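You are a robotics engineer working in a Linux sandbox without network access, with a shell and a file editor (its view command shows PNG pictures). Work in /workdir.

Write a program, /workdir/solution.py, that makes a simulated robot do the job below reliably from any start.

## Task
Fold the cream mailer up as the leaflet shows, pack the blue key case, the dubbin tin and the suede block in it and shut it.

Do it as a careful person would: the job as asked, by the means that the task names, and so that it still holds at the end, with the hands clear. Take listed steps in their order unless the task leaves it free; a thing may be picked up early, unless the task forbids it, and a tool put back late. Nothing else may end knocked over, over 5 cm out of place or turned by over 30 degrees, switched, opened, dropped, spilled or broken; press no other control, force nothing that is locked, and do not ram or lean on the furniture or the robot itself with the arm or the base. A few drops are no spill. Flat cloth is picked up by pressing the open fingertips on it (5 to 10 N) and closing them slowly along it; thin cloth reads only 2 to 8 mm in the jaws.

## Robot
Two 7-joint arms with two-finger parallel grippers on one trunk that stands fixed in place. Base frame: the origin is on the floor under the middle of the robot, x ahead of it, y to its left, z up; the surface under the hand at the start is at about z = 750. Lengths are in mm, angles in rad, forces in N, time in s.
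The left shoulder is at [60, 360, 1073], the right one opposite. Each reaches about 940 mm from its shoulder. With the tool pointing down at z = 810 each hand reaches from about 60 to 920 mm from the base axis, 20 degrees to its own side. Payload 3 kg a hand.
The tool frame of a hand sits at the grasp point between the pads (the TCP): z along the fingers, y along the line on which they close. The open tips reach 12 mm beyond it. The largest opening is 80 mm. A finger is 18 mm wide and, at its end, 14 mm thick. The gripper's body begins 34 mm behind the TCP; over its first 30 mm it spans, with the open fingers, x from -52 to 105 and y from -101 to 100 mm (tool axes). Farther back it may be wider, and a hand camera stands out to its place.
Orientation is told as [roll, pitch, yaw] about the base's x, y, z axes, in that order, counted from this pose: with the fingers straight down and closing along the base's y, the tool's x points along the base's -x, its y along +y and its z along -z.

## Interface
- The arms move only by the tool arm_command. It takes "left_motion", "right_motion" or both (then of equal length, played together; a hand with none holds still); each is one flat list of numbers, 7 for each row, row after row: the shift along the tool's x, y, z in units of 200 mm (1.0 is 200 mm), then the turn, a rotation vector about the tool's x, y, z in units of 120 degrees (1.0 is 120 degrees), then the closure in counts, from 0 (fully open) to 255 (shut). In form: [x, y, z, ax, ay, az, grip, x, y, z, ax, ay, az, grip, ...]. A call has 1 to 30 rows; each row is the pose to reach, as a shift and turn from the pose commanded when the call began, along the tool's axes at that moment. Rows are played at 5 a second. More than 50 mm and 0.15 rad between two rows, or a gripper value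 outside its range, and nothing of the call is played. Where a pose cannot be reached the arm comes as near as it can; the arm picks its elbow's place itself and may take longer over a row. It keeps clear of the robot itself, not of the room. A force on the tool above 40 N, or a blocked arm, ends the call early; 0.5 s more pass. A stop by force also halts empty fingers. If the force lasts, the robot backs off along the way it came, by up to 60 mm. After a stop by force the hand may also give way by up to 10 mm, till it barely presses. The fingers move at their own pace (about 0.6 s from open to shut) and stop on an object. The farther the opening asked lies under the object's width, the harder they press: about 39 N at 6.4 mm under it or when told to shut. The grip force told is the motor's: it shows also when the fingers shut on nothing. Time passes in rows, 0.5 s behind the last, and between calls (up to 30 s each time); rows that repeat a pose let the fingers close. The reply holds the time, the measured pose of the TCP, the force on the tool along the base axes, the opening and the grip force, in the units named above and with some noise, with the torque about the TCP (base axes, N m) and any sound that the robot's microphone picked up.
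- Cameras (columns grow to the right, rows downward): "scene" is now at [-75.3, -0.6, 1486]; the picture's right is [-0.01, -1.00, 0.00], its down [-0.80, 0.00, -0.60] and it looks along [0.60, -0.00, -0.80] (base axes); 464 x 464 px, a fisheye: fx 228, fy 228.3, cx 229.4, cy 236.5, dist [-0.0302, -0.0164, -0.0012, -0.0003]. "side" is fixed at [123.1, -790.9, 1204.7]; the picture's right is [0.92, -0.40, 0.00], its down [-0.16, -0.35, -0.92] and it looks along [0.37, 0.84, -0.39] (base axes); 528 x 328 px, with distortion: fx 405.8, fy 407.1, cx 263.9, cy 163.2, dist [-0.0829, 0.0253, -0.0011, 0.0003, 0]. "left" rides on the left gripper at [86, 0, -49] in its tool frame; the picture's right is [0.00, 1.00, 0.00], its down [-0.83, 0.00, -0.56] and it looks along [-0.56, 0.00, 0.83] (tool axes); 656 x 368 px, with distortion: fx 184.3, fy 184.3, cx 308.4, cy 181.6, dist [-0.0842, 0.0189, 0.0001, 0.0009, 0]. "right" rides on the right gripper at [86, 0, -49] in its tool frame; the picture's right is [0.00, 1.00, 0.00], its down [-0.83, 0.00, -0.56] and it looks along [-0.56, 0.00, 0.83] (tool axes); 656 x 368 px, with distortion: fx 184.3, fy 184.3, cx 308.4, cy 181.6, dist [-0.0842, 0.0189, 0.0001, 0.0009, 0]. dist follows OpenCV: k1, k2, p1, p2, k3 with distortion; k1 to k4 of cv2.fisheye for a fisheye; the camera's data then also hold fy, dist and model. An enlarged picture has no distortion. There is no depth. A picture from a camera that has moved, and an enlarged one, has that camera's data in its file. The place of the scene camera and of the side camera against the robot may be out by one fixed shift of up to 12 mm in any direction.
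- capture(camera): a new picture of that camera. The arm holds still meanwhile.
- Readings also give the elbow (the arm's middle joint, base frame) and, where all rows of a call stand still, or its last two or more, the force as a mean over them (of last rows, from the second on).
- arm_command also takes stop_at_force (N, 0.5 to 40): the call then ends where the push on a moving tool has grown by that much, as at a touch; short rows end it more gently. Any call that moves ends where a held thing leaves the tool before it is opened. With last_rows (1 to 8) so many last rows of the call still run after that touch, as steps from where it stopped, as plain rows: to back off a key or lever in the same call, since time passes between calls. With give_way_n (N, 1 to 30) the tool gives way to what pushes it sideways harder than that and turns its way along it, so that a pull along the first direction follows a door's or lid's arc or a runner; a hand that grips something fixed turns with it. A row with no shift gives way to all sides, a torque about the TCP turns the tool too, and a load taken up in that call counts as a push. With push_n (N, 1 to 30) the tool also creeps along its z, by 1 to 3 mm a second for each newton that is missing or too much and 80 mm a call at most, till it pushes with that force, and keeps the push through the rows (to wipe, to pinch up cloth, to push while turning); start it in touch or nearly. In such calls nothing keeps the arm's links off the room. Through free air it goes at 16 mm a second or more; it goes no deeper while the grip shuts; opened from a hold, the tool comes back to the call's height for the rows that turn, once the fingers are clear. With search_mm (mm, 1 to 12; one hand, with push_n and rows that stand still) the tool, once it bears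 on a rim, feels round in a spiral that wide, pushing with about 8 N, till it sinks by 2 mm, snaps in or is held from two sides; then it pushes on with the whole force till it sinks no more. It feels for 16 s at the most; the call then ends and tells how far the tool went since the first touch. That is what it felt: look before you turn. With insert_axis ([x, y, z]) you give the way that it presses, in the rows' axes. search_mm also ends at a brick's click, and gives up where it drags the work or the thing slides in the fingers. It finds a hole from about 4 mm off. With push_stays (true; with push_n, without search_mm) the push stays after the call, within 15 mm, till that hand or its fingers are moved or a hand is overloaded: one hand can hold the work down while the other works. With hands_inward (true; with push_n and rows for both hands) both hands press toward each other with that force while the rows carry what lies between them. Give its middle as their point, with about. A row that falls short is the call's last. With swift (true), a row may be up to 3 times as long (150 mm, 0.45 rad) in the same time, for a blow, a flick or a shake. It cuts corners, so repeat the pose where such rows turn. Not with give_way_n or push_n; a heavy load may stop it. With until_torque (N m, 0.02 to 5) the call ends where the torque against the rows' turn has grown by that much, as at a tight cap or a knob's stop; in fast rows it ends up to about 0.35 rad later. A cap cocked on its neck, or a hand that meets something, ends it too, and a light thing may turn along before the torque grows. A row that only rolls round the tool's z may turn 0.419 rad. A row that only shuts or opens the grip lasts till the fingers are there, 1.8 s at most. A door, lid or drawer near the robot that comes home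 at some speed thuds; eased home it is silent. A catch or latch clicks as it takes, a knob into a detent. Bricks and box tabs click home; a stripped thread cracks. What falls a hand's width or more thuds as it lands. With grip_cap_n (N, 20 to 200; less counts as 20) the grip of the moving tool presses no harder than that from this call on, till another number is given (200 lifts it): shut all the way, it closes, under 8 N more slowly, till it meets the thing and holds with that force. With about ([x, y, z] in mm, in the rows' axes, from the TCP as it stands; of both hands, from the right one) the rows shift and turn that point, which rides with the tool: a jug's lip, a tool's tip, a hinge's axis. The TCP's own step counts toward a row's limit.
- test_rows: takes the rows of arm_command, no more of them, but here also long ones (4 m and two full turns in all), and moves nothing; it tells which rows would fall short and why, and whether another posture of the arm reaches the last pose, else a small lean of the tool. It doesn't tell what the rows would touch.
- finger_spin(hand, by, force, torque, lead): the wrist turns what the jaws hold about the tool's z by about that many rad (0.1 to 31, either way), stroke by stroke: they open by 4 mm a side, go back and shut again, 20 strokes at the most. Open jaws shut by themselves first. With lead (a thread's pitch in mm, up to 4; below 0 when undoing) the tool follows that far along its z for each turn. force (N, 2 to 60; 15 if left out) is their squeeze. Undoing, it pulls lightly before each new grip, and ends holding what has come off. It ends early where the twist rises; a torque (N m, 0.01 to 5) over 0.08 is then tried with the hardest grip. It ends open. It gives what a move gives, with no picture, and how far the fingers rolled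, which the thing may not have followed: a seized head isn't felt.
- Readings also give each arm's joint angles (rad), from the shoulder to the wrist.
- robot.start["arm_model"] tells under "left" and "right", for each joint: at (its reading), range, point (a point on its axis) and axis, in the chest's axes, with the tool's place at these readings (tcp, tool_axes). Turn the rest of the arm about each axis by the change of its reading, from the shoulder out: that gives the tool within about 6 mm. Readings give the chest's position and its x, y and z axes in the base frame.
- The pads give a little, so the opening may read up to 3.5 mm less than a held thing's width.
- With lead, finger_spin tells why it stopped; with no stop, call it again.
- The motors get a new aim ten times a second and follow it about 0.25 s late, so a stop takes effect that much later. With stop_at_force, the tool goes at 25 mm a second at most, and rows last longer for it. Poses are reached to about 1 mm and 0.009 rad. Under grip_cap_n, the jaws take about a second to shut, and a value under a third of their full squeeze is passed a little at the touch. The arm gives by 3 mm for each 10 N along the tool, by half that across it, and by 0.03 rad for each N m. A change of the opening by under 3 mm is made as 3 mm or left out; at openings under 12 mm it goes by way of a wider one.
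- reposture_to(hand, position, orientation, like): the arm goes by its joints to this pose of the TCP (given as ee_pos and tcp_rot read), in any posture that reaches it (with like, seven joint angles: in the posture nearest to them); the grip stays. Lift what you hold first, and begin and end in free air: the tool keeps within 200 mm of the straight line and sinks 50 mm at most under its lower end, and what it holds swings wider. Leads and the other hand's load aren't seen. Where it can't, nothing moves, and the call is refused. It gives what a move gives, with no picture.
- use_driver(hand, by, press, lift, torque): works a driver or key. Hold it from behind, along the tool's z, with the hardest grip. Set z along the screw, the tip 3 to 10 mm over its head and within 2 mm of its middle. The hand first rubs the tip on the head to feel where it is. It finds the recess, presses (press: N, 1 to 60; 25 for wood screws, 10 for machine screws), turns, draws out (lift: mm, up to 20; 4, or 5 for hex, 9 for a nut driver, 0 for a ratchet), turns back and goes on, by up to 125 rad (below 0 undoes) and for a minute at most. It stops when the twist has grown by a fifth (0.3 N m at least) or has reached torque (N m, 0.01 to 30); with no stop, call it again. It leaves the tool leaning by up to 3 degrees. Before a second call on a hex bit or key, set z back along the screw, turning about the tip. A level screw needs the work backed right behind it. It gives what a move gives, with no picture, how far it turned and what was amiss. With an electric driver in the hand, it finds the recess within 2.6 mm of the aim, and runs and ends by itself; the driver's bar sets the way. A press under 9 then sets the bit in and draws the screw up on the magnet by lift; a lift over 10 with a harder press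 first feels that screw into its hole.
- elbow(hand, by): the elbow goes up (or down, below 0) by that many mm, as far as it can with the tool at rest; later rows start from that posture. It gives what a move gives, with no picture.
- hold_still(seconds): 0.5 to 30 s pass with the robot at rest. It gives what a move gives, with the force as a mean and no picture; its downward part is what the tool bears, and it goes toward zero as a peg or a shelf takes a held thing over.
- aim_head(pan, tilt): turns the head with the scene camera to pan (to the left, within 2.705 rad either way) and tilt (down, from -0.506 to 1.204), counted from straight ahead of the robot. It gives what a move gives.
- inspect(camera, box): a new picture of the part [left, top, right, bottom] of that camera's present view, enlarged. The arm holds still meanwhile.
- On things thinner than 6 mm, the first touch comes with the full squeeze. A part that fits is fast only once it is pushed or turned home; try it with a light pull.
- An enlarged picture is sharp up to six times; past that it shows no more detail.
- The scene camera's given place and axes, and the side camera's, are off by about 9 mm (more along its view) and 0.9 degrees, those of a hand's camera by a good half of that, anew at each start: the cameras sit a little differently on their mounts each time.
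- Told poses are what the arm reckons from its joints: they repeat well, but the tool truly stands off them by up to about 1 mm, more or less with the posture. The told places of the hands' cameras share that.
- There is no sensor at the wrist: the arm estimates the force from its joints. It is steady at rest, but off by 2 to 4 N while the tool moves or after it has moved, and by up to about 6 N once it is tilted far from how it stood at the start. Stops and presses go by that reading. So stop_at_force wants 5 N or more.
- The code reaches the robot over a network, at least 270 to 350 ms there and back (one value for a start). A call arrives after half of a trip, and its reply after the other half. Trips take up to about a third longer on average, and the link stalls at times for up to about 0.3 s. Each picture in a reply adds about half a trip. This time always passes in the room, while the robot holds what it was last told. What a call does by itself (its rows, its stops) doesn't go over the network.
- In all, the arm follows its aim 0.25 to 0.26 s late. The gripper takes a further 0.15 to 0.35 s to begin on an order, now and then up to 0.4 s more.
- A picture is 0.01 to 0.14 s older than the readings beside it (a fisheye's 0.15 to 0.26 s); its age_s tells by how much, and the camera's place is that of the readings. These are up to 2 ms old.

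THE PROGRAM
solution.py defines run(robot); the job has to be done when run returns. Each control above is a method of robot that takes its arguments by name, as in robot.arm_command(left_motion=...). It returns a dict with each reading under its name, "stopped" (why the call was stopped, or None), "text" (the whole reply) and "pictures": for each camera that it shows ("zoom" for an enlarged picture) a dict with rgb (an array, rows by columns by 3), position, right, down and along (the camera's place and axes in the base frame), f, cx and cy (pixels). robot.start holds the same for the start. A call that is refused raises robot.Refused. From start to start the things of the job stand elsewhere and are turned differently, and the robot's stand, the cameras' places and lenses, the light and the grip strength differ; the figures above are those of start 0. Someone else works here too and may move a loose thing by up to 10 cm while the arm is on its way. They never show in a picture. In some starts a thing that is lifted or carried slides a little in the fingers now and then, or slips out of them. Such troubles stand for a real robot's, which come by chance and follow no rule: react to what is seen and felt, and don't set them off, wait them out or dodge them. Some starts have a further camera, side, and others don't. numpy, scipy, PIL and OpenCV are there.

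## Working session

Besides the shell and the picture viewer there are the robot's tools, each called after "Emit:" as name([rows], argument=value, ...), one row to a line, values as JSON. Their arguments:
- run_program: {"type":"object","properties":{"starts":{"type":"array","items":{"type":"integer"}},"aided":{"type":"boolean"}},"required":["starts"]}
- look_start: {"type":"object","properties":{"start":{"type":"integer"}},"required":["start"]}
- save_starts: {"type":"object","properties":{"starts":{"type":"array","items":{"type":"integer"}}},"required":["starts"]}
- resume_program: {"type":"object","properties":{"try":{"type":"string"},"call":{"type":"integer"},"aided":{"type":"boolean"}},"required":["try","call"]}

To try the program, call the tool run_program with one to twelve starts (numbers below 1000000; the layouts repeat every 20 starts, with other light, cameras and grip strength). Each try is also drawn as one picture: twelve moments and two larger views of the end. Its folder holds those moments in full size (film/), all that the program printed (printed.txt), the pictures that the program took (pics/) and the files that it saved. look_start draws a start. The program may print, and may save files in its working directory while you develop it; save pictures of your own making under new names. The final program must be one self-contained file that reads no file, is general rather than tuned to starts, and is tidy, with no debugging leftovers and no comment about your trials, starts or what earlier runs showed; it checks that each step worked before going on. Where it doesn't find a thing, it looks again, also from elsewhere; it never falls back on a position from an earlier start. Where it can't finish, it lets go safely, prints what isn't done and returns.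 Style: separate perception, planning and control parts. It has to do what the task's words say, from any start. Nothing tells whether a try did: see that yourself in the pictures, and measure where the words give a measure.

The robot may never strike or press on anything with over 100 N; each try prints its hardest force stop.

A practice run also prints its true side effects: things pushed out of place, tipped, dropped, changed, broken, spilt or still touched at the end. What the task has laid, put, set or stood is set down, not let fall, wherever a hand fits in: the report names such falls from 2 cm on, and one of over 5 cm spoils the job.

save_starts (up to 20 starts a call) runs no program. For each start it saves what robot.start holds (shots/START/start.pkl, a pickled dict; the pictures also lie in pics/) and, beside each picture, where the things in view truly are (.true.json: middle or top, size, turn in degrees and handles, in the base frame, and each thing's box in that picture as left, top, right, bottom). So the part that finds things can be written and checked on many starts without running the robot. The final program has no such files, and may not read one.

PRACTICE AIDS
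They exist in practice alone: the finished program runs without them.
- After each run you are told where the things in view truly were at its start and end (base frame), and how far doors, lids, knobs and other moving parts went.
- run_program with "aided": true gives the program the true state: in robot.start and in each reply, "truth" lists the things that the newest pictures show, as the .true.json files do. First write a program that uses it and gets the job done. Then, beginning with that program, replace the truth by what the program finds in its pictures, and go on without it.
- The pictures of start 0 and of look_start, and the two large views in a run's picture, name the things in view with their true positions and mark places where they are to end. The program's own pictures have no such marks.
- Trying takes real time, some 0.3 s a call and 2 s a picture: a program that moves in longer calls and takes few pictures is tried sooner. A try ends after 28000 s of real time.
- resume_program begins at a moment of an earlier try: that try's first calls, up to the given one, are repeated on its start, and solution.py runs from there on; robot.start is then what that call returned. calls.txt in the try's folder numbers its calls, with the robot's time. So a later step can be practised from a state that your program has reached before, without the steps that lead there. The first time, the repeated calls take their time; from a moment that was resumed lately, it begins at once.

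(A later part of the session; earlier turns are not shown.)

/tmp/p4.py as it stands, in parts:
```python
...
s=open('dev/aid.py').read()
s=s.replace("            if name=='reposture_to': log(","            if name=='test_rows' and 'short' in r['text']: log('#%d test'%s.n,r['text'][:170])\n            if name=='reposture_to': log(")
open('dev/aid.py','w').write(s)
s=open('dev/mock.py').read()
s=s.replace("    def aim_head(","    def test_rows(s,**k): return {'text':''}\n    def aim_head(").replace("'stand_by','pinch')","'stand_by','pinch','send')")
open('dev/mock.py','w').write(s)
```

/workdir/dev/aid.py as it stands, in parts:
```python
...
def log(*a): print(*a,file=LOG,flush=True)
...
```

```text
truly, at the end (base frame, mm): cream mailer middle [513.0, 88.0, 751.0], turned -92.0 degrees; blue key case middle [487.0, 411.0, 758.0], turned 178.0 degrees; cream mailer inside top [517.0, 88.0, 753.0], turned -92.0 degrees; dubbin tin middle [666.0, -188.0, 758.0], turned -85.0 degrees; suede block middle [573.0, -176.0, 758.0], turned -5.0 degrees; cream mailer tuck flap middle [565.0, 87.0, 948.0], turned to 19.5 degrees (shut 90.0, open 0.0); cream mailer left lid wing middle [576.0, 191.0, 868.0], turned to 0.2 degrees (shut 90.0, open 0.0); cream mailer lid middle [572.0, 86.0, 867.0], turned to -0.6 degrees (shut 90.0, open 0.0); cream mailer left inner wall middle [517.0, 201.0, 822.0], turned to 24.6 degrees (shut 90.0, open 0.0); cream mailer left wall top middle [518.0, 223.0, 798.0], turned to 65.5 degrees (shut 90.0, open 0.0); cream mailer left front ear middle [485.0, 180.0, 781.0], turned to 87.8 degrees (shut 90.0, open 0.0); cream mailer left back ear middle [549.0, 179.0, 781.0], turned to 85.3 degrees (shut 90.0, open 0.0); cream mailer left outer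 wall middle [517.0, 203.0, 773.0], turned to 45.0 degrees (shut 90.0, open 0.0); cream mailer front wall middle [457.0, 90.0, 782.0], turned to 89.9 degrees (shut 90.0, open 0.0); cream mailer back wall middle [570.0, 86.0, 782.0], turned to 89.2 degrees (shut 90.0, open 0.0); cream mailer right lid wing middle [568.0, -18.0, 868.0], turned to 0.4 degrees (shut 90.0, open 0.0)
truly, parts that move: cream mailer right front ear turns from 90 (shut) to 0 (open) degrees: -0 at the start, -10.5 to 161.8 on the way, 89.5 at the end; cream mailer right outer wall turns from 90 (shut) to 0 (open) degrees: -0 at the start, -0 to 90.4 on the way, 89.5 at the end; cream mailer front wall turns from 90 (shut) to 0 (open) degrees: 0 at the start, 0 to 142.4 on the way, 89.9 at the end; cream mailer right wall top turns from 90 (shut) to 0 (open) degrees: 0 at the start, -0.1 to 90.4 on the way, 89.2 at the end; cream mailer right inner wall turns from 90 (shut) to 0 (open) degrees: 0 at the start, 0 to 108.2 on the way, 90.1 at the end; cream mailer right back ear turns from 90 (shut) to 0 (open) degrees: 0 at the start, -16.8 to 149.9 on the way, 89.5 at the end; cream mailer left lid wing turns from 90 (shut) to 0 (open) degrees: 0 at the start, 0 to 0.4 on the way, 0.2 at the end; cream mailer left back ear turns from 90 (shut) to 0 (open) degrees: 0 at the start, -16.8 to 151.4 on the way, 85.3 at the end
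trouble at 400 the left wall does not lock
trouble at 487 the left wall does not lock
trouble at 573 the left wall does not lock
FAILED step 6 the left wall does not lock call 577

start 51: the program ran to its end; ended at 1087 s after 481 calls; force stops 4, the hardest at 75 N; side effects: none; picture: runs/053_start51/film.png
truly, at the start (base frame, mm): cream mailer middle [625.0, -182.0, 751.0], turned -5.0 degrees; blue key case middle [537.0, 274.0, 758.0], turned -47.0 degrees; cream mailer inside top [625.0, -178.0, 753.0], turned -5.0 degrees; dubbin tin middle [462.0, -381.0, 758.0], turned 15.0 degrees; suede block middle [774.0, -329.0, 758.0], turned 27.0 degrees; cream mailer left lid wing middle [535.0, -1.0, 751.0], turned to 0.0 degrees (shut 90.0, open 0.0); cream mailer left back ear middle [518.0, -87.0, 751.0], turned to 0.0 degrees (shut 90.0, open 0.0); cream mailer tuck flap middle [647.0, 71.0, 751.0], turned to -0.0 degrees (shut 90.0, open 0.0); cream mailer left front ear middle [503.0, -258.0, 751.0], turned to -0.0 degrees (shut 90.0, open 0.0); cream mailer lid middle [640.0, -10.0, 751.0], turned to -0.0 degrees (shut 90.0, open 0.0); cream mailer left wall top middle [468.0, -169.0, 751.0], turned to 0.0 degrees (shut 90.0, open 0.0); cream mailer left outer wall middle [501.0, -172.0, 751.0], turned to -0.0 degrees (shut 90.0, open 0.0); cream mailer left inner wall middle [434.0, -166.0, 751.0], turned to 0.0 degrees (shut 90.0, open 0.0); cream mailer front wall middle [617.0, -268.0, 751.0], turned to 0.0 degrees (shut 90.0, open 0.0); cream mailer back wall middle [632.0, -95.0, 751.0], turned to -0.0 degrees (shut 90.0, open 0.0); cream mailer right lid wing middle [744.0, -19.0, 751.0], turned to 0.0 degrees (shut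 90.0, open 0.0)
truly, at the end (base frame, mm): cream mailer middle [428.0, -2.0, 759.0], turned -91.0 degrees; blue key case middle [532.0, 303.0, 758.0], turned 0.0 degrees; cream mailer inside top [433.0, -2.0, 760.0], turned -91.0 degrees; dubbin tin middle [462.0, -381.0, 758.0], turned 15.0 degrees; suede block middle [784.0, -345.0, 758.0], turned -90.0 degrees; cream mailer left inner wall middle [431.0, 189.0, 759.0], turned to 0.1 degrees (shut 90.0, open 0.0); cream mailer left wall top middle [430.0, 156.0, 759.0], turned to -0.1 degrees (shut 90.0, open 0.0); cream mailer left front ear middle [372.0, 114.0, 795.0], turned to -0.3 degrees (shut 90.0, open 0.0); cream mailer left outer wall middle [430.0, 122.0, 759.0], turned to 0.0 degrees (shut 90.0, open 0.0); cream mailer left back ear middle [515.0, 112.0, 752.0], turned to 0.9 degrees (shut 90.0, open 0.0); cream mailer left lid wing middle [600.0, 100.0, 765.0], turned to 0.2 degrees (shut 90.0, open 0.0); cream mailer front wall middle [370.0, -1.0, 796.0], turned to 79.0 degrees (shut 90.0, open 0.0); cream mailer back wall middle [515.0, -3.0, 752.0], turned to 7.0 degrees (shut 90.0, open 0.0); cream mailer lid middle [599.0, -4.0, 765.0], turned to 14.5 degrees (shut 90.0, open 0.0); cream mailer tuck flap middle [671.0, -5.0, 797.0], turned to 29.6 degrees (shut 90.0, open 0.0); cream mailer right front ear middle [369.0, -116.0, 795.0], turned to -0.2 degrees (shut 90.0, open 0.0)
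truly, parts that move: cream mailer left lid wing turns from 90 (shut) to 0 (open) degrees: 0 at the start, -4 to 0.2 on the way, 0.2 at the end; cream mailer left back ear turns from 90 (shut) to 0 (open) degrees: 0 at the start, 0 to 1.3 on the way, 0.9 at the end; cream mailer tuck flap turns from 90 (shut) to 0 (open) degrees: -0 at the start, -0 to 67 on the way, 29.6 at the end; cream mailer left front ear turns from 90 (shut) to 0 (open) degrees: -0 at the start, -11.3 to 0.1 on the way, -0.3 at the end; cream mailer lid turns from 90 (shut) to 0 (open) degrees: -0 at the start, -0 to 137 on the way, 14.5 at the end; cream mailer left wall top turns from 90 (shut) to 0 (open) degrees: 0 at the start, -0.5 to 0 on the way, -0.1 at the end; cream mailer left outer wall turns from 90 (shut) to 0 (open) degrees: -0 at the start, -0.1 to 0.6 on the way, 0 at the end; cream mailer left inner wall turns from 90 (shut) to 0 (open) degrees: 0 at the start, -0.2 to 0.3 on the way, 0.1 at the end
trouble at 313 the back wall does not stand
trouble at 411 the back wall does not stand
trouble at 477 the back wall does not stand
FAILED step 3 the back wall does not stand call 481

start 54: the program ran to its end; ended at 1066 s after 484 calls; force stops 1, the hardest at 40 N; side effects: none; picture: runs/053_start54/film.png
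truly, at the start (base frame, mm): cream mailer middle [530.0, 0.0, 751.0], turned 67.0 degrees; blue key case middle [587.0, 334.0, 758.0], turned 70.0 degrees; cream mailer inside top [526.0, 1.0, 753.0], turned 67.0 degrees; dubbin tin middle [401.0, -285.0, 758.0], turned -69.0 degrees; suede block middle [619.0, -249.0, 758.0], turned 6.0 degrees; cream mailer right back ear middle [497.0, 139.0, 751.0], turned to 0.0 degrees (shut 90.0, open 0.0); cream mailer right wall top middle [593.0, 144.0, 751.0], turned to 0.0 degrees (shut 90.0, open 0.0); cream mailer right outer wall middle [579.0, 113.0, 751.0], turned to -0.0 degrees (shut 90.0, open 0.0); cream mailer right inner wall middle [606.0, 175.0, 751.0], turned to 0.0 degrees (shut 90.0, open 0.0); cream mailer right lid wing middle [413.0, 164.0, 751.0], turned to 0.0 degrees (shut 90.0, open 0.0); cream mailer left inner wall middle [454.0, -176.0, 751.0], turned to 0.0 degrees (shut 90.0, open 0.0); cream mailer left wall top middle [467.0, -145.0, 751.0], turned to 0.0 degrees (shut 90.0, open 0.0); cream mailer right front ear middle [654.0, 71.0, 751.0], turned to -0.0 degrees (shut 90.0, open 0.0); cream mailer back wall middle [450.0, 34.0, 751.0], turned to -0.0 degrees (shut 90.0, open 0.0); cream mailer left outer wall middle [480.0, -114.0, 751.0], turned to -0.0 degrees (shut 90.0, open 0.0); cream mailer left front ear middle [563.0, -140.0, 751.0], turned to -0.0 degrees (shut 90.0, open 0.0)
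truly, at the end (base frame, mm): cream mailer middle [511.0, 12.0, 751.0], turned -90.0 degrees; blue key case middle [513.0, 55.0, 761.0], turned 180.0 degrees; cream mailer inside top [515.0, 12.0, 753.0], turned -90.0 degrees; dubbin tin middle [516.0, -28.0, 761.0], turned -71.0 degrees; suede block middle [517.0, 14.0, 761.0], turned 1.0 degrees; cream mailer left wall top middle [510.0, 102.0, 813.0], turned to 89.9 degrees (shut 90.0, open 0.0); cream mailer right wall top middle [511.0, -79.0, 813.0], turned to 89.4 degrees (shut 90.0, open 0.0); cream mailer left outer wall middle [510.0, 105.0, 782.0], turned to 89.5 degrees (shut 90.0, open 0.0); cream mailer left lid wing middle [512.0, 90.0, 789.0], turned to 100.4 degrees (shut 90.0, open 0.0); cream mailer left front ear middle [479.0, 102.0, 781.0], turned to 89.5 degrees (shut 90.0, open 0.0); cream mailer left inner wall middle [510.0, 98.0, 783.0], turned to 89.4 degrees (shut 90.0, open 0.0); cream mailer left back ear middle [542.0, 102.0, 781.0], turned to 89.5 degrees (shut 90.0, open 0.0); cream mailer right outer wall middle [511.0, -82.0, 782.0], turned to 89.5 degrees (shut 90.0, open 0.0); cream mailer right front ear middle [480.0, -79.0, 781.0], turned to 89.5 degrees (shut 90.0, open 0.0); cream mailer right lid wing middle [513.0, -65.0, 789.0], turned to 102.5 degrees (shut 90.0, open 0.0); cream mailer right inner wall middle [511.0, -75.0, 783.0], turned to 89.9 degrees (shut 90.0, open 0.0)
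truly, parts that move: cream mailer right back ear turns from 90 (shut) to 0 (open) degrees: 0 at the start, -15.8 to 151.7 on the way, 89.5 at the end; cream mailer right wall top turns from 90 (shut) to 0 (open) degrees: 0 at the start, -0.1 to 90.5 on the way, 89.4 at the end; cream mailer right outer wall turns from 90 (shut) to 0 (open) degrees: -0 at the start, -0 to 90.4 on the way, 89.5 at the end; cream mailer right inner wall turns from 90 (shut) to 0 (open) degrees: 0 at the start, 0 to 107.6 on the way, 89.9 at the end; cream mailer right lid wing turns from 90 (shut) to 0 (open) degrees: 0 at the start, 0 to 172 on the way, 102.5 at the end; cream mailer left inner wall turns from 90 (shut) to 0 (open) degrees: 0 at the start, -0.1 to 108.9 on the way, 89.4 at the end; cream mailer left wall top turns from 90 (shut) to 0 (open) degrees: 0 at the start, -0.2 to 90.9 on the way, 89.9 at the end; cream mailer right front ear turns from 90 (shut) to 0 (open) degrees: -0 at the start, -12.8 to 162.2 on the way, 89.5 at the end
OK 1064 s, real 2278 s

start 59: the program ran to its end; ended at 1121 s after 492 calls; force stops 4, the hardest at 40 N; side effects: none; picture: runs/053_start59/film.png
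truly, at the start (base frame, mm): cream mailer middle [535.0, 36.0, 751.0], turned 82.0 degrees; blue key case middle [578.0, 332.0, 758.0], turned 136.0 degrees; cream mailer inside top [531.0, 37.0, 753.0], turned 82.0 degrees; dubbin tin middle [569.0, -248.0, 758.0], turned 47.0 degrees; suede block middle [737.0, -217.0, 758.0], turned -137.0 degrees; cream mailer left inner wall middle [510.0, -153.0, 751.0], turned to 0.0 degrees (shut 90.0, open 0.0); cream mailer left wall top middle [514.0, -120.0, 751.0], turned to 0.0 degrees (shut 90.0, open 0.0); cream mailer left outer wall middle [518.0, -87.0, 751.0], turned to -0.0 degrees (shut 90.0, open 0.0); cream mailer left front ear middle [605.0, -89.0, 751.0], turned to -0.0 degrees (shut 90.0, open 0.0); cream mailer right wall top middle [555.0, 193.0, 751.0], turned to 0.0 degrees (shut 90.0, open 0.0); cream mailer right inner wall middle [560.0, 226.0, 751.0], turned to 0.0 degrees (shut 90.0, open 0.0); cream mailer right outer wall middle [551.0, 159.0, 751.0], turned to -0.0 degrees (shut 90.0, open 0.0); cream mailer right front ear middle [635.0, 139.0, 751.0], turned to -0.0 degrees (shut 90.0, open 0.0); cream mailer left back ear middle [435.0, -66.0, 751.0], turned to 0.0 degrees (shut 90.0, open 0.0); cream mailer right back ear middle [465.0, 161.0, 751.0], turned to 0.0 degrees (shut 90.0, open 0.0); cream mailer front wall middle [621.0, 25.0, 751.0], turned to 0.0 degrees (shut 90.0, open 0.0)
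truly, at the end (base frame, mm): cream mailer middle [496.0, 16.0, 751.0], turned -94.0 degrees; blue key case middle [500.0, 59.0, 761.0], turned 177.0 degrees; cream mailer inside top [500.0, 15.0, 753.0], turned -94.0 degrees; dubbin tin middle [498.0, -25.0, 761.0], turned 72.0 degrees; suede block middle [501.0, 18.0, 761.0], turned 176.0 degrees; cream mailer left wall top middle [503.0, 106.0, 812.0], turned to 92.1 degrees (shut 90.0, open 0.0); cream mailer right wall top middle [489.0, -74.0, 813.0], turned to 88.9 degrees (shut 90.0, open 0.0); cream mailer left outer wall middle [503.0, 109.0, 782.0], turned to 89.5 degrees (shut 90.0, open 0.0); cream mailer left lid wing middle [503.0, 94.0, 789.0], turned to 97.8 degrees (shut 90.0, open 0.0); cream mailer left front ear middle [471.0, 108.0, 781.0], turned to 89.5 degrees (shut 90.0, open 0.0); cream mailer left inner wall middle [502.0, 102.0, 782.0], turned to 87.2 degrees (shut 90.0, open 0.0); cream mailer left back ear middle [534.0, 103.0, 781.0], turned to 89.5 degrees (shut 90.0, open 0.0); cream mailer right outer wall middle [488.0, -78.0, 782.0], turned to 89.5 degrees (shut 90.0, open 0.0); cream mailer right lid wing middle [491.0, -61.0, 789.0], turned to 103.2 degrees (shut 90.0, open 0.0); cream mailer right inner wall middle [489.0, -70.0, 783.0], turned to 90.4 degrees (shut 90.0, open 0.0); cream mailer right back ear middle [520.0, -77.0, 781.0], turned to 89.5 degrees (shut 90.0, open 0.0)
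truly, parts that move: cream mailer left inner wall turns from 90 (shut) to 0 (open) degrees: 0 at the start, -0.1 to 110.2 on the way, 87.2 at the end; cream mailer left wall top turns from 90 (shut) to 0 (open) degrees: 0 at the start, -0.2 to 93.2 on the way, 92.1 at the end; cream mailer left outer wall turns from 90 (shut) to 0 (open) degrees: -0 at the start, -0 to 90.4 on the way, 89.5 at the end; cream mailer left front ear turns from 90 (shut) to 0 (open) degrees: -0 at the start, -6.6 to 162.1 on the way, 89.5 at the end; cream mailer right wall top turns from 90 (shut) to 0 (open) degrees: 0 at the start, -0.1 to 89.8 on the way, 88.9 at the end; cream mailer right inner wall turns from 90 (shut) to 0 (open) degrees: 0 at the start, 0 to 110.6 on the way, 90.4 at the end; cream mailer right outer wall turns from 90 (shut) to 0 (open) degrees: -0 at the start, -0 to 90.4 on the way, 89.5 at the end; cream mailer right front ear turns from 90 (shut) to 0 (open) degrees: -0 at the start, -6.6 to 163 on the way, 89.5 at the end
OK 1119 s, real 2258 s
```

```bash
cd /workdir; rm -rf src_bak5; cp -r src src_bak5; python3 - <<'E'
import glob,re,numpy as np
E=[];S=[]
for f in sorted(glob.glob('runs/053*/log.txt')):
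    L=open(f).read().split('\n'); o=[]; st=''
    for l in L:
        if l.startswith('== STEP'): st=l.split()[2]
        if '!!' in l: o.append(st+':'+l.split()[0]+l.split()[2].split(':')[0])
        m=re.search(r'look \S+ s(\S+) at .*? err \((\S+) (\S+) (\S+)\)',l)
        if m: E.append([float(x) for x in m.groups()[1:]]); S.append(float(m[1]))
    print(f[5:16],'pry',sum('lever' in a and 'look' in b for a,b in zip(L,L[1:])),' '.join(o[:9]))
E=np.abs(E); print(len(E),np.percentile(E,(50,95,99,100),axis=0).round(1).tolist(),np.percentile(S,(0,1,5,50)))
E
awk '/== STEP 9/,0' runs/053_start48/log.txt | cut -c1-210 | head -32
```

```text
053_start41 pry 5 2:#57lever 9:#441clamp_wing
053_start42 pry 4 
053_start43 pry 12 2:#137lever 2:#177lever 2:#187hook 5:#471roll_and_lock 6:#515roll_and_lock 9:#608clamp_wing
053_start44 pry 4 2:#84hook 4:#241sweep 8:#419clamp_wing 9:#436clamp_wing
053_start45 pry 4 3:#130crease 5:#303lock 9:#437leave_front
053_start46 pry 4 4:#253sweep 7:#412put_in 9:#473clamp_wing
053_start47 pry 3 2:#74lever 2:#94lever 2:#113lever 2:#133lever 2:#155lever
053_start48 pry 6 2:#85hook 3:#121crease 7:#400put_in 9:#509shut
053_start49 pry 4 6:#362roll_and_lock 6:#364roll_and_lock 6:#366roll_and_lock 6:#367roll_and_lock 6:#387roll_and_lock 6:#389roll_and_lock 6:#391roll_and_lock 6:#392roll_and_lock 6:#424roll_and_lock
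053_start51 pry 8 2:#90lever 2:#146lever 3:#267swing 3:#284swing
053_start54 pry 4 2:#64lever 8:#440clamp_wing
053_start59 pry 4 2:#52lever 2:#68lever 2:#87lever 3:#179crease
475 [[0.4, 0.4, 0.2], [1.2, 1.3, 0.6], [1.5, 1.8, 0.8], [1.8, 2.5, 1.0]] [0.46 0.49 0.54 0.69]
== STEP 9 shut the lid (call 474)
#476 1029s hold_front:2012 L(-101.7 -57.7 123.2)(0 -0 2) w54.1 | (-1 -0 1) y-0 t0 B=90 F=90 T=20 lI=89 lO=89 lT=90 lW=98 lb=89 lf=89 rT=89 
#477 1033s hold_front:2013 L(-59.6 -56.4 38.6)(1 -1 7) w2.9 g25 | (0 -0 1) y-0 t0 B=90 F=90 lI=89 lO=89 lT=90 lW=125 lb=89 lf=89 rI=90 rf=89 
#478 test right hand would fall short: row 11, 12, 13, 14, 15, 16, 17, 18, 19, 20, 21, 22, 23, 24, 25, 26 (row 11: joint 5, 6 at its end (1 is at the shoulder); short by 6.0 mm and
#479 1036s reposture right (12 -25 -9 133 12 71 -90) (41 -31 -33 134 -2 70 -78) (40 -30 -32 134 -1 69 -79) 
#480 test right hand would fall short: row 11, 12, 13, 14, 15, 16, 17, 18, 19, 20, 21, 22, 23, 24, 25, 26 (row 11: joint 5, 6 at its end (1 is at the shoulder); short by 6.0 mm and
#481 1040s reposture right (40 -30 -32 134 -1 69 -79) (-23 -27 21 133 25 75 -101) (-20 -26 18 133 24 75 -100) 
#482 test right hand would fall short: row 11, 12, 13, 14, 15, 16, 17, 18, 19, 20, 21, 22, 23, 24, 25, 26 (row 11: joint 5, 6 at its end (1 is at the shoulder); short by 6.0 mm and
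#483 1043s reposture right (-20 -26 18 133 24 75 -100) (68 -46 -52 133 -22 74 -61) (66 -44 -51 133 -20 73 -62) 
#484 test right hand would fall short: row 11, 12, 13, 14, 15, 16, 17, 18, 19, 20, 21, 22, 23, 24, 25, 26 (row 11: joint 5, 6 at its end (1 is at the shoulder); short by 6.0 mm and
#485 1046s reposture right (66 -44 -51 133 -20 73 -62) (12 -25 -9 133 12 71 -90) (13 -25 -9 133 12 71 -89) 
#486 test right hand would fall short: row 11, 12, 13, 14, 15, 16, 17, 18, 19, 20, 21, 22, 23, 24, 25, 26 (row 11: joint 5, 6 at its end (1 is at the shoulder); short by 6.0 mm and
#487 1050s clamp_wing:2146 R(218.8 -29.8 170.2)(3 1 2) w0.0 g19 | (-1 -0 1) y-0 t0 B=90 F=90 lI=89 lO=89 lT=90 lW=125 lb=89 lf=89 rf=89 
#488 1055s clamp_wing:2148 R(123.6 91.3 123.9)(5 3 0) w0.0 g19 | (-1 -0 1) y-0 t0 B=90 F=90 lI=89 lO=89 lT=90 lW=125 lb=89 lf=89 rT=89 rb=89 
#489 1059s clamp_wing:2149 R(57.8 58.7 124.9)(10 2 2) w5.4 g20 | (-3 2 2) y1 t0 F=90 T=20 lI=89 lO=89 lT=90 lb=89 lf=89 rT=89 rW=172 rb=89 
#490 1063s leave_front:2016 L(-110.2 -56.4 123.9)(1 1 4) w56.0 | (-8 5 1) y-1 t0 B=89 T=20 lT=90 lW=98 lf=89 rI=90 rO=89 rT=89 rW=172 rb=89 
#491 1066s stand_by:1525 L(-296.0 -18.9 387.8)(1 -1 5) w80.0 | (-8 6 1) y-2 t0 B=89 F=90 T=20 lW=98 rI=90 rO=89 rT=89 rW=172 rb=89 rf=89 
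   look 2s s0.57 at (503.2 9.0 -92.6) err (0.2 0.5 0.2) B=90 F=89 T=20 lI=94 lO=89 lT=86 lW=97 lb=89 lf=82 rI=90 rO=89 rT=89 rW=172 rb=89 rf=90
#495 1073s reposture left (30 -27 -25 133 5 70 -83) (-1 -25 2 133 17 72 -94) (-1 -25 3 133 17 72 -94) 
#497 1076s shut:2172 L(-199.9 20.5 271.2)(-0 0 2) w0.0 g19 | (-1 -0 1) y-0 t0 B=89 F=90 T=20 lW=98 rI=90 rO=89 rT=89 rW=172 rb=89 rf=89 
#498 1081s shut:2173 L(-29.6 77.0 206.4)(0 -2 3) w0.0 g20 | (-1 -0 1) y-0 t0 B=89 F=90 T=20 lW=98 rI=90 rO=89 rT=89 rW=172 rb=89 rf=89 
#499 1084s shut:2174 L(-29.2 53.5 156.6)(0 -6 27) w36.2 g7 | (0 -1 3) y1 t2 B=89 L=3 T=116 lT=90 lW=98 rI=90 rO=89 rT=89 rW=172 rb=89 rf=89 
#500 1086s shut:2175 L(-29.2 48.9 159.9)(3 -0 8) w28.2 g2 | (0 -1 2) y1 t0 B=89 T=113 lT=90 lW=98 rI=90 rO=89 rT=89 rW=172 rb=89 rf=89 
#501 1088s shut:2176 R(191.7 39.0 124.9)(2 2 -0) w41.9 | (-1 -2 2) y-0 t0 B=89 T=114 lT=90 lW=98 lb=89 rI=90 rO=89 rT=89 rW=103 rb=89 
#502 1090s shut:2177 R(149.9 -7.8 99.1)(3 3 2) w64.0 | (-1 -2 2) y-0 t0 B=89 T=114 lT=90 lW=98 rI=90 rO=89 rT=89 rW=103 rb=89 rf=89 
   look 2s s0.59 at (501.6 9.5 -92.8) err (0.5 0.8 0.2) B=91 F=89 L=-2[-2] T=114 lI=94 lO=89 lT=86[-3] lW=97 lb=89 lf=82 rI=90 rO=89 rT=89 rW=103 rb=89 rf=90
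#506 1097s shut:2180 R(89.4 -6.6 72.8)(5 3 13) w64.0 | (-0 -1 1) y-0 t0 B=89 F=90 T=114 lW=98 rI=90 rO=89 rT=89 rW=103 rb=89 rf=89 
#507 1099s shut:2181 R(89.5 -6.7 72.7)(5 3 16) w64.0 | (-0 -1 1) y-0 t0 B=89 F=90 T=114 lW=98 rI=90 rO=89 rT=89 rW=103 rb=89 rf=89 
#508 1102s shut:2182 L(-30.2 -37.2 83.5)(-1 -3 4) w28.2 g2 R(89.5 -6.7 72.7)(5 3 16) w63.7 | (-0 -1 1) y-0 t0 F=90 L=69 T=114 lT=89 lW=98 rI=90 rO=90 rT=89 rW=103 rb=89 rf=89 
#509 1104s shut:2183 L(-30.5 -39.8 82.8)(2 1 1) w63.7 g2 | (-0 -1 1) y-0 t0 F=89 L=60 T=85 lT=89 lW=98 rI=90 rO=89 rT=89 rW=103 rb=89 rf=89 !! stopped in row 4 (left hand): the force on the tool passed its limi
#510 1105s press_again:1484 R(88.7 -6.9 72.5)(4 3 19) w64.0 | (-0 -1 1) y-0 t0 F=89 L=57 T=89 lT=89 lW=98 rI=90 rO=90 rT=89 rW=103 rb=89 rf=89 
TROUBLE Overloaded('stopped in row 4 (left hand): the force on the tool passed its limit at 40 N (the readings are from after the stop); the commanded pose is
```

```bash
cd /workdir; for s in 41 42 43 44 45 46 47 54 59; do echo "-- $s"; awk '/== STEP 9/,0' runs/053_start$s/log.txt | grep -E 'shut:218[1-4]|clamp_wing:2149' | sed -E 's/ (l[IOTbf]|r[IOTbf]|B|F)=[0-9-]+//g' | cut -c1-150; done; echo; grep -c 'would fall short' runs/053*/log.txt | tr '\n' ' '; echo; cat runs/053*/log.txt | grep -A2 'would fall short' | grep -v -E 'test |reposture|^--' | awk '{print $3}' | sort | uniq -c | sort -rn | head
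```

```text
-- 41
#441 969s clamp_wing:2149 R(55.4 58.3 124.6)(4 -1 1) w5.2 g25 | (-2 1 2) y1 t0 T=21 rW=172 !! stopped in row 18 (right hand): the held thing left the 
#459 1009s shut:2182 L(-31.1 -38.6 83.8)(3 -0 4) w28.3 g2 R(88.4 -7.4 72.8)(2 1 14) w64.0 | (0 -0 1) y-1 t0 L=69 T=113 lW=93 rW=103 
#460 1011s shut:2183 L(-30.4 -26.8 45.5)(2 -4 7) w79.8 R(88.5 -7.4 72.8)(2 1 15) w64.0 | (0 -0 1) y-1 t0 L=91 T=88 lW=93 rW=103 
#461 1013s shut:2184 L(-30.6 -26.5 162.5)(2 -0 1) w80.1 R(88.5 -7.3 72.8)(2 0 15) w64.0 | (0 -0 1) y-1 t0 L=91 T=88 rW=103 
-- 42
#433 943s clamp_wing:2149 R(56.8 59.0 124.7)(5 -1 1) w6.3 g2 | (-2 2 2) y1 t0 T=24 rW=172 
#450 980s shut:2181 R(88.9 -6.8 71.8)(1 -3 16) w64.0 | (1 -0 1) y-0 t0 T=110 lW=94 rW=103 
#451 983s shut:2182 L(-30.0 -38.2 83.5)(-1 -2 3) w28.1 g2 R(88.9 -6.9 71.8)(1 -2 17) w64.0 | (1 -0 1) y-0 t0 L=69 T=113 lW=94 rW=103 
#452 986s shut:2183 L(-29.3 -27.7 45.4)(1 -4 5) w79.8 R(88.9 -6.9 71.8)(1 -3 15) w64.0 | (1 1 1) y-0 t0 L=91 T=88 lW=94 rW=103 
#453 988s shut:2184 L(-30.1 -26.5 163.0)(-0 1 -1) w80.0 R(88.8 -6.9 71.8)(1 -2 16) w64.0 | (1 1 1) y-0 t0 L=91 T=88 rW=103 
-- 43
#608 1325s clamp_wing:2149 R(57.4 57.1 124.9)(1 -2 -4) w5.4 g14 | (-2 1 2) y1 t0 T=20 rW=172 !! stopped in row 17 (right hand): the held thing left th
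#610 1328s clamp_wing:2149 R(58.3 59.1 124.8)(5 -2 -3) w5.4 g15 | (-1 2 2) y1 t0 T=20 rW=172 
#628 1366s shut:2181 R(88.0 -6.3 72.8)(-0 -2 10) w63.9 | (0 0 1) y0 t0 T=110 lW=93 rW=103 
#629 1370s shut:2182 L(-31.1 -37.0 82.9)(-1 -3 4) w28.2 g3 R(88.0 -6.3 72.8)(1 -2 10) w63.9 | (0 1 1) y0 t0 L=69 T=113 lW=93 rW=103 
#630 1373s shut:2183 L(-30.0 -25.5 44.9)(2 -3 4) w79.9 R(88.1 -6.3 72.8)(1 -2 9) w63.9 | (0 1 1) y0 t0 L=91 T=88 lW=93 rW=103 
#631 1374s shut:2184 L(-30.1 -25.7 162.9)(1 1 1) w79.9 R(87.8 -6.1 72.8)(0 -0 10) w63.9 | (0 1 1) y0 t0 L=91 T=88 rW=103 
-- 44
#436 1007s clamp_wing:2149 R(58.4 58.3 124.4)(0 -1 -2) w5.3 g12 | (-3 2 2) y1 t0 T=21 rW=172 !! stopped in row 18 (right hand): the held thing left th
#455 1047s shut:2181 R(88.3 -6.3 72.6)(-1 2 15) w64.0 | (0 -1 1) y-0 t0 T=108 lW=100 rW=103 
#456 1051s shut:2182 L(-29.8 -37.6 84.2)(0 -4 4) w28.7 g3 R(88.0 -6.8 72.6)(-1 2 16) w64.0 | (0 -1 1) y-0 t0 L=69 T=113 lW=100 rW=103 
#457 1054s shut:2183 L(-30.1 -26.6 45.8)(-1 -6 7) w79.8 R(87.8 -6.8 72.5)(-0 2 15) w64.0 | (0 -1 1) y-0 t0 L=91 T=88 lW=100 rW=103 
#458 1055s shut:2184 L(-29.9 -26.3 163.3)(0 -0 1) w80.0 R(87.5 -6.4 72.5)(-2 3 14) w64.0 | (0 -1 1) y-0 t0 L=91 T=88 rW=103 
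-- 45
#436 978s clamp_wing:2149 R(56.3 57.6 124.6)(5 0 6) w6.1 g9 | (-1 1 2) y1 t0 T=20 rW=172 
#453 1018s shut:2182 L(-30.5 -37.8 83.9)(0 -2 4) w28.6 g3 R(89.3 -7.4 72.8)(1 1 17) w64.3 | (-1 -1 1) y0 t0 L=69 T=113 lW=98 rW=103 
#454 1020s shut:2183 L(-29.7 -26.9 46.0)(-2 -5 7) w79.9 R(89.3 -7.5 72.8)(2 1 16) w64.3 | (-1 0 1) y-1 t0 L=91 T=88 lW=98 rW=103 
#455 1022s shut:2184 L(-30.1 -26.5 163.8)(0 -0 -1) w79.9 R(88.9 -7.0 72.8)(2 2 16) w64.3 | (-1 0 1) y-1 t0 L=91 T=88 rW=103 
-- 46
#473 1047s clamp_wing:2149 R(58.5 57.8 124.9)(2 5 -1) w4.6 g26 | (-6 2 2) y0 t0 T=50 rW=172 !! stopped in row 16 (right hand): the held thing left the
#475 1050s clamp_wing:2149 R(58.6 59.5 125.2)(9 4 3) w4.9 g26 | (-5 2 2) y1 t0 T=50 rW=172 
#492 1088s shut:2181 R(87.3 -6.3 72.6)(-0 5 13) w64.2 | (-0 0 1) y0 t0 T=112 lW=92 rW=103 
#493 1091s shut:2182 L(-30.2 -37.3 84.0)(-3 -0 6) w27.7 R(87.4 -6.7 72.6)(1 5 13) w64.2 | (-0 0 1) y0 t0 L=69 T=113 lW=92 rW=103 
#494 1094s shut:2183 L(-29.8 -27.0 45.9)(-2 -6 8) w79.4 R(87.0 -6.9 72.4)(0 6 12) w64.2 | (-0 1 1) y0 t0 L=91 T=88 lW=92 rW=103 
#495 1096s shut:2184 L(-29.6 -25.5 163.0)(-1 -0 -1) w79.8 R(87.0 -6.7 72.4)(0 6 12) w64.2 | (-0 1 1) y0 t0 L=91 T=88 rW=103 
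-- 47
#515 1157s clamp_wing:2149 R(58.9 59.5 124.4)(8 -1 4) w5.3 g7 | (-4 2 2) y2 t0 T=18 rW=172 
#532 1198s shut:2182 L(-28.9 -37.0 84.8)(-1 -4 1) w28.1 g3 R(88.8 -7.2 73.0)(1 -1 16) w63.7 | (-1 -1 1) y-0 t0 L=69 T=113 lW=93 rW=103 
#533 1200s shut:2183 L(-28.7 -25.6 46.2)(-0 -2 6) w80.0 R(88.7 -7.2 73.0)(0 -1 16) w63.7 | (-1 -1 1) y-0 t0 L=91 T=88 lW=93 rW=103 
#534 1203s shut:2184 L(-28.3 -24.7 163.9)(0 0 -0) w80.0 R(89.1 -7.1 73.0)(0 -1 16) w63.7 | (-1 -1 1) y-0 t0 L=91 T=88 rW=103 
-- 54
#458 1007s clamp_wing:2149 R(57.9 58.3 124.7)(7 3 2) w5.2 g6 | (-5 2 2) y2 t0 T=21 rW=172 
#475 1047s shut:2182 L(-29.4 -39.0 83.5)(-2 -4 5) w28.8 g3 R(88.2 -7.9 72.9)(-2 3 12) w64.0 | (0 -0 1) y-0 t0 L=70 T=109 lW=100 rW=102 
#476 1049s shut:2183 L(-28.7 -27.5 46.0)(0 -5 8) w79.2 R(88.3 -7.9 72.9)(-1 4 12) w64.0 | (0 1 1) y-1 t0 L=91 T=88 lW=100 rW=102 
#477 1052s shut:2184 L(-29.0 -26.4 163.8)(-0 0 1) w79.5 R(88.2 -7.8 72.9)(-1 3 12) w64.0 | (0 1 1) y-1 t0 L=91 T=88 rW=102 
-- 59
#465 1062s clamp_wing:2149 R(57.4 58.5 125.3)(5 -3 4) w5.0 g25 | (-4 2 2) y1 t0 T=19 rW=172 
#482 1099s shut:2181 R(88.6 -6.9 72.6)(-2 -2 16) w63.7 | (-1 -0 1) y-0 t0 T=109 lW=97 rW=103 
#483 1102s shut:2182 L(-30.5 -37.9 84.2)(0 0 3) w27.7 g2 R(88.6 -6.9 72.5)(-1 -2 16) w63.7 | (-1 -0 1) y-0 t0 L=70 T=111 lW=97 rW=103 
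#484 1105s shut:2183 L(-29.8 -27.2 46.0)(-1 -3 6) w79.6 R(88.6 -6.9 72.5)(-1 -2 16) w63.7 | (-1 1 1) y-0 t0 L=91 T=88 lW=97 rW=103 
#485 1107s shut:2184 L(-29.5 -26.0 163.4)(1 1 0) w79.6 R(88.6 -6.8 72.5)(-2 -1 15) w63.7 | (-1 1 1) y-0 t0 L=91 T=88 rW=103 

runs/053_start41/log.txt:10 runs/053_start42/log.txt:7 runs/053_start43/log.txt:5 runs/053_start44/log.txt:5 runs/053_start45/log.txt:6 runs/053_start46/log.txt:7 runs/053_start47/log.txt:6 runs/053_start48/log.txt:5 runs/053_start49/log.txt:0 runs/053_start51/log.txt:0 runs/053_start54/log.txt:10 runs/053_start59/log.txt:1 
     10 clamp_wing:2146
      8 clamp_wing:2148
      6 roll:2087
      3 roll:2088
```

```bash
cd /workdir; f=runs/053_start49/log.txt; awk '/== STEP 6/,0' $f | sed -E 's/ (r[IOTbfW]|T)=[0-9-]+(\[[^]]*\])?//g; s/stopped in (row [0-9]+) \((left|right) hand\): the force on the tool passed its limit at/\1/' | cut -c1-200 | sed -n '6,36p'
```

```text
#325 725s raise_flat_wall:2024 L(-238.9 -9.8 46.5)(2 -2 -1) w0.0 g16 R(68.8 -55.4 43.8)(-2 -1 1) w2.9 g20 | (4 1 21) y0 t12 B=87 F=89 
#326 726s raise_flat_wall:2026 L(-215.6 -9.6 44.7)(0 -1 -2) w0.0 g16 | (3 1 21) y0 t12 B=87 F=89 
#327 728s raise_flat_wall:2027 L(-205.0 -9.4 44.5)(-1 -3 -1) w0.0 g16 R(60.1 -56.1 37.8)(1 -0 1) w2.9 g20 | (1 0 2) y0 t0 F=90 lI=8 lO=20 lT=9 lb=79 lf=87 
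#328 730s raise_flat_wall:2029 L(-94.0 -9.3 106.0)(0 -1 -2) w0.0 g16 | (1 0 2) y0 t0 F=90 lI=6 lO=90 lT=7 lf=89 
#329 734s lift:2075 L(-249.1 -20.0 159.9)(0 1 -2) w0.0 g16 | (1 0 2) y0 t0 B=87 F=90 lI=1 lf=87 
#330 736s leave_front:2016 R(109.9 -56.0 123.7)(-2 -1 0) w56.0 | (1 0 1) y0 t0 F=90 lI=1 lT=1 
#331 740s stand_by:1525 R(391.2 -17.7 387.9)(-2 -1 1) w79.9 | (1 0 1) y0 t0 B=87 F=90 lI=1 lO=42 lT=1 lb=83 lf=87 
#332 743s stand_by:1525 L(-204.2 -17.9 388.5)(2 -0 -2) w79.7 | (1 0 1) y0 t0 B=87 F=90 lI=1 lO=42 lT=1 lb=83 lf=87 
   look 5s s0.59 at (498.5 91.6 -90.1) err (0.4 0.8 -0.0) B=88 F=89 lO=41 lT=2 lb=80 lf=89
#338 755s hold_front:2012 R(102.0 -57.5 122.8)(-3 -1 3) w54.0 | (-0 -1 1) y0 t0 B=87 F=90 lf=87 
#339 759s hold_front:2013 R(59.9 -56.2 37.4)(-1 -1 0) w2.9 g20 | (1 0 2) y0 t0 B=87 F=90 lb=83 lf=87 
#340 761s reposture left (48 -34 -39 134 -6 69 -74) (21 -26 -17 134 8 70 -86) (21 -26 -17 134 8 70 -87) 
#342 765s roll_and_lock:2058 L(-250.8 -20.2 159.9)(0 1 -1) w0.0 g16 | (1 0 2) y0 t0 B=87 F=90 lI=1 lf=87 
#343 769s roll_and_lock:2059 L(-94.4 -10.8 105.6)(0 -2 -3) w0.0 g16 | (1 0 2) y0 t0 F=90 lI=5 lO=90 lT=6 lf=90 
#344 771s roll_and_lock:2060 L(-81.0 -10.6 62.3)(1 -1 1) w52.0 | (1 0 2) y0 t0 F=89 lI=11 lO=90 lT=72 lb=90 lf=90 
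#345 777s roll_and_lock:2061 L(-89.5 -10.6 28.8)(2 3 4) w10.3 g14 | (-0 0 1) y0 t0 F=89 lI=108 lO=90 lT=69 lb=89 lf=89 
#346 780s lock:2038 L(-89.3 -9.9 19.5)(1 -2 10) w13.1 g19 | (-0 0 1) y0 t0 F=89 lI=103 lO=89 lT=71 lb=89 lf=89 
#347 783s roll_and_lock:2063 L(-100.6 -21.1 109.1)(0 -0 -2) w50.2 | (-0 0 2) y0 t0 F=89 lI=58 lO=51 lT=52 lf=87 
#348 787s stand_by:1525 L(-204.2 -18.6 388.5)(0 -1 -4) w79.9 | (-0 -1 2) y0 t0 B=88 F=89 lI=58 lf=87 
#349 789s leave_front:2016 R(110.2 -56.6 123.5)(-1 -1 1) w56.3 | (-0 -1 1) y0 t0 B=88 F=89 lf=87 
#350 792s stand_by:1525 R(390.4 -18.1 386.4)(-1 0 1) w79.9 | (-0 -1 1) y0 t0 B=88 F=89 lI=58 lO=51 lT=52 lb=85 lf=87 
   look 4s s0.64 at (499.3 91.5 -89.9) err (0.5 1.0 0.0) B=88 F=89 lI=53[-5] lO=50 lT=59[+6] lb=85 lf=89
#356 804s hold_front:2012 R(101.9 -57.6 123.5)(-1 1 2) w54.0 | (-1 -1 1) y-0 t0 B=88 F=89 lf=87 
#357 807s hold_front:2013 R(59.5 -55.9 37.2)(-1 -0 1) w2.9 g20 | (-1 1 2) y-0 t0 B=88 F=89 lI=58 lf=87 
#359 812s roll_and_lock:2058 L(-250.0 -20.7 159.6)(1 0 -2) w0.0 g16 | (-1 1 2) y-0 t0 B=88 F=89 lT=52 lf=87 
#360 815s roll_and_lock:2059 L(-95.3 -9.0 106.2)(1 -2 -3) w0.0 g15 | (-1 1 2) y-0 t0 F=89 lI=58 lO=50 lT=52 lf=87 
#361 817s roll_and_lock:2060 L(-82.8 -9.5 65.7)(-4 -2 7) w52.6 | (0 1 2) y-0 t0 F=89 lI=50 lO=49 lT=68 lb=84 lf=87 
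#362 819s roll_and_lock:2061 L(-77.9 -7.3 63.5)(-1 2 2) w46.1 | (3 2 2) y-0 t0 F=89 lI=50 lO=52 lT=67 lb=95 lf=93 !! row 3 40 N (the readings
#363 821s press_again:1484 R(61.0 -55.5 37.9)(3 -1 1) w2.9 g20 | (2 2 2) y-0 t0 F=89 lI=52 lO=51 lT=66 lb=92 lf=89 
#364 822s roll_and_lock:2061 L(-78.3 -6.3 61.4)(-2 1 6) w42.7 | (2 2 2) y-0 t0 F=89 lI=50 lO=52 lT=67 lb=85 lf=88 !! row 3 43 N (the readings
#365 823s press_again:1484 R(61.0 -55.4 37.5)(2 -1 2) w2.9 g20 | (1 2 2) y-0 t0 F=90 lI=52 lO=50 lT=66 lb=85 lf=87 
```

```bash
cd /workdir; f=runs/053_start51/log.txt; awk '/== STEP 3/,0' $f | sed -E 's/stopped in (row [0-9]+) \((left|right) hand\): the force on the tool passed its limit at/\1/' | grep -v -E 'lever|reposture|back_off' | cut -c1-170 | sed -n '8,44p'
```

```text
   look 2s s0.80 at (436.3 0.2 -89.6) err (-0.2 -0.5 -0.5) F=58
#205 436s stand_by:1525 R(298.8 40.5 387.4)(-1 0 1) w80.0 | (0 1 2) y1 t0  
   look 2s s0.79 at (436.8 0.4 -89.6) err (-0.4 -0.2 -0.6) F=58
#212 448s hold_flat:1935 L(-202.5 -1.6 72.2)(0 -0 -3) w70.0 | (0 0 2) y1 t0 F=59 
#213 451s hold_flat:1936 L(-204.0 0.1 5.0)(0 -3 12) w69.9 | (0 0 2) y1 t0 F=59 
#214 452s hold_flat:1937 L(-204.0 0.1 4.9)(1 -4 18) w69.9 | (0 0 2) y1 t0 F=59 
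#216 457s crease:1960 L(-204.0 0.2 4.9)(1 -4 18) w69.9 R(35.8 -79.3 90.2)(0 -0 0) w30.1 | (0 0 2) y1 t0 F=59 
#217 461s crease:1961 L(-203.9 0.5 4.7)(1 -3 18) w69.9 R(35.2 -9.5 42.6)(-0 -2 4) w30.4 | (0 2 1) y1 t0 F=126 
#218 462s crease:1962 L(-203.9 0.5 4.7)(1 -3 18) w69.9 R(34.7 -3.9 38.1)(-0 -2 6) w30.4 | (0 2 1) y1 t0 F=135 
#219 464s crease:1962 L(-203.9 0.5 4.7)(1 -3 18) w70.0 R(34.9 -1.5 35.3)(1 -5 8) w30.6 g2 | (0 2 1) y1 t0 F=138 lf=-4 rf=-4 
#220 465s crease:1962 L(-204.0 0.6 4.8)(1 -2 17) w69.9 R(34.9 1.4 32.2)(2 -8 13) w30.9 g4 | (0 2 1) y1 t0 F=142 lf=-11 rf=-11 
#221 468s crease:1963 L(-204.0 0.6 4.7)(0 -3 17) w70.0 R(35.4 -62.7 109.9)(-1 -0 -1) w30.1 | (0 2 2) y1 t0 F=79 
#222 472s stand_by:1525 L(-204.0 0.6 4.7)(1 -3 18) w70.0 R(295.9 41.2 389.3)(-2 -1 -1) w80.0 | (0 2 2) y1 t0 F=79 
   look 2s s0.82 at (439.5 0.6 -89.0) err (-0.6 0.3 -0.2) F=78
#228 482s lift:1892 L(-203.9 -0.0 4.8)(0 -2 17) w70.0 R(30.0 235.8 149.2)(-0 0 0) w80.0 | (1 -0 2) y0 t0 F=79 
   look 2s s0.84 at (439.2 0.9 -89.1) err (-1.0 -0.0 -0.2) F=78
   look 2s s0.83 at (437.0 1.2 -89.6) err (-1.3 -0.4 -0.6) F=79
#241 508s stand_by:1525 L(-203.3 0.4 4.7)(0 -2 16) w70.0 R(297.5 40.2 387.9)(0 -1 2) w77.5 | (1 0 2) y1 t0 F=79 
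#243 512s lift:1892 L(-203.3 0.5 4.8)(1 -2 17) w70.0 R(30.2 236.7 149.5)(-0 1 1) w77.5 | (1 0 2) y1 t0 F=79 
   look 2s s0.83 at (437.0 1.2 -89.6) err (-1.2 -0.3 -0.5) F=79
   look 2s s0.82 at (435.9 1.4 -90.0) err (-1.2 0.3 -0.1) F=79 T=20[+2]
#262 547s stand_by:1525 L(-203.4 0.4 4.6)(1 -2 17) w70.0 R(297.1 44.3 390.3)(-0 -0 2) w77.8 | (1 0 2) y0 t0 F=79 T=18 
#264 552s swing:1970 L(-203.4 0.5 4.6)(1 -2 17) w70.0 R(30.4 237.4 151.4)(-0 1 -0) w77.8 | (1 0 2) y0 t0 F=79 T=18 
#265 559s swing:1971 L(-203.5 -0.1 4.7)(-0 -4 18) w70.0 R(19.7 -45.3 189.0)(0 1 1) w44.1 | (0 -6 2) y-1 t0 F=79 L=47 T=27 
#266 562s swing:1971 L(-203.5 -0.1 4.7)(-0 -3 17) w70.0 R(20.1 -65.2 156.4)(-1 0 2) w0.0 g34 | (0 -6 1) y-1 t0 F=79 L=60 T=28 
#267 564s swing:1972 R(17.9 32.1 50.4)(-0 2 2) w0.0 g34 | (0 18 1) y4 t0 B=49 F=62 L=135 T=15 lW=-2 rW=-2 !! row 9 40 N (the readings
#268 566s press_again:1484 L(-202.5 1.1 4.8)(-2 -1 17) w70.0 | (0 18 1) y4 t0 B=49 F=62 L=134 T=16 lW=-2 rW=-2 
   look 12s s0.64 at (457.0 1.3 -85.0) err (-0.2 -0.2 -0.0) B=40 F=56 L=78 T=20[+3] lI=-2[-2] lO=1 lW=-2 lb=10[+10] rI=-1
   look 13s s0.62 at (456.9 1.1 -85.1) err (-0.0 -0.1 -0.1) B=40 F=55 L=78 T=20[+3] lI=-2 lO=1 lW=-2 lb=8[+8]
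#279 604s stand_by:1525 L(-203.1 -2.1 4.6)(-0 1 17) w70.0 R(298.3 -1.3 388.6)(-0 -2 -0) w79.8 | (0 0 2) y0 t0 B=38 F=62 L=80 T=16 lW=-1 
#281 608s swing:1970 L(-203.1 -2.1 4.6)(1 1 17) w70.0 R(29.9 237.0 149.1)(-1 -1 1) w79.8 | (0 0 2) y0 t0 B=38 L=80 T=16 lW=-1 rW=-1 
#282 616s swing:1971 L(-203.1 -2.1 4.6)(-0 1 16) w70.0 R(20.0 -46.0 188.8)(-0 1 1) w43.8 | (0 0 2) y0 t0 F=62 L=80 T=17 lW=-1 rW=-1 
#283 619s swing:1971 L(-203.1 -2.1 4.6)(-0 1 17) w70.0 R(20.1 -65.5 155.7)(-0 1 2) w0.0 g34 | (0 0 2) y0 t0 F=62 L=89 T=17 lW=-1 rW=-1 
#284 621s swing:1972 R(16.7 -1.8 117.2)(-2 3 4) w9.9 | (-3 26 2) y3 t0 F=62 L=116 T=23 lW=-1 lb=1 rW=-1 !! row 6 75 N (the reading
#285 623s press_again:1484 L(-203.2 -1.4 3.6)(-0 4 14) w70.3 | (-3 27 2) y3 t0 F=63 L=116 T=20 lW=-1 lb=1 rW=-1 
   look 12s s0.69 at (484.9 5.7 -82.0) err (0.2 -0.2 -0.1) B=15 F=61 L=76 T=22 lb=1 rI=-1
   look 14s s0.68 at (485.1 5.8 -82.0) err (0.1 0.1 -0.0) B=17 F=61 L=75 T=20
```

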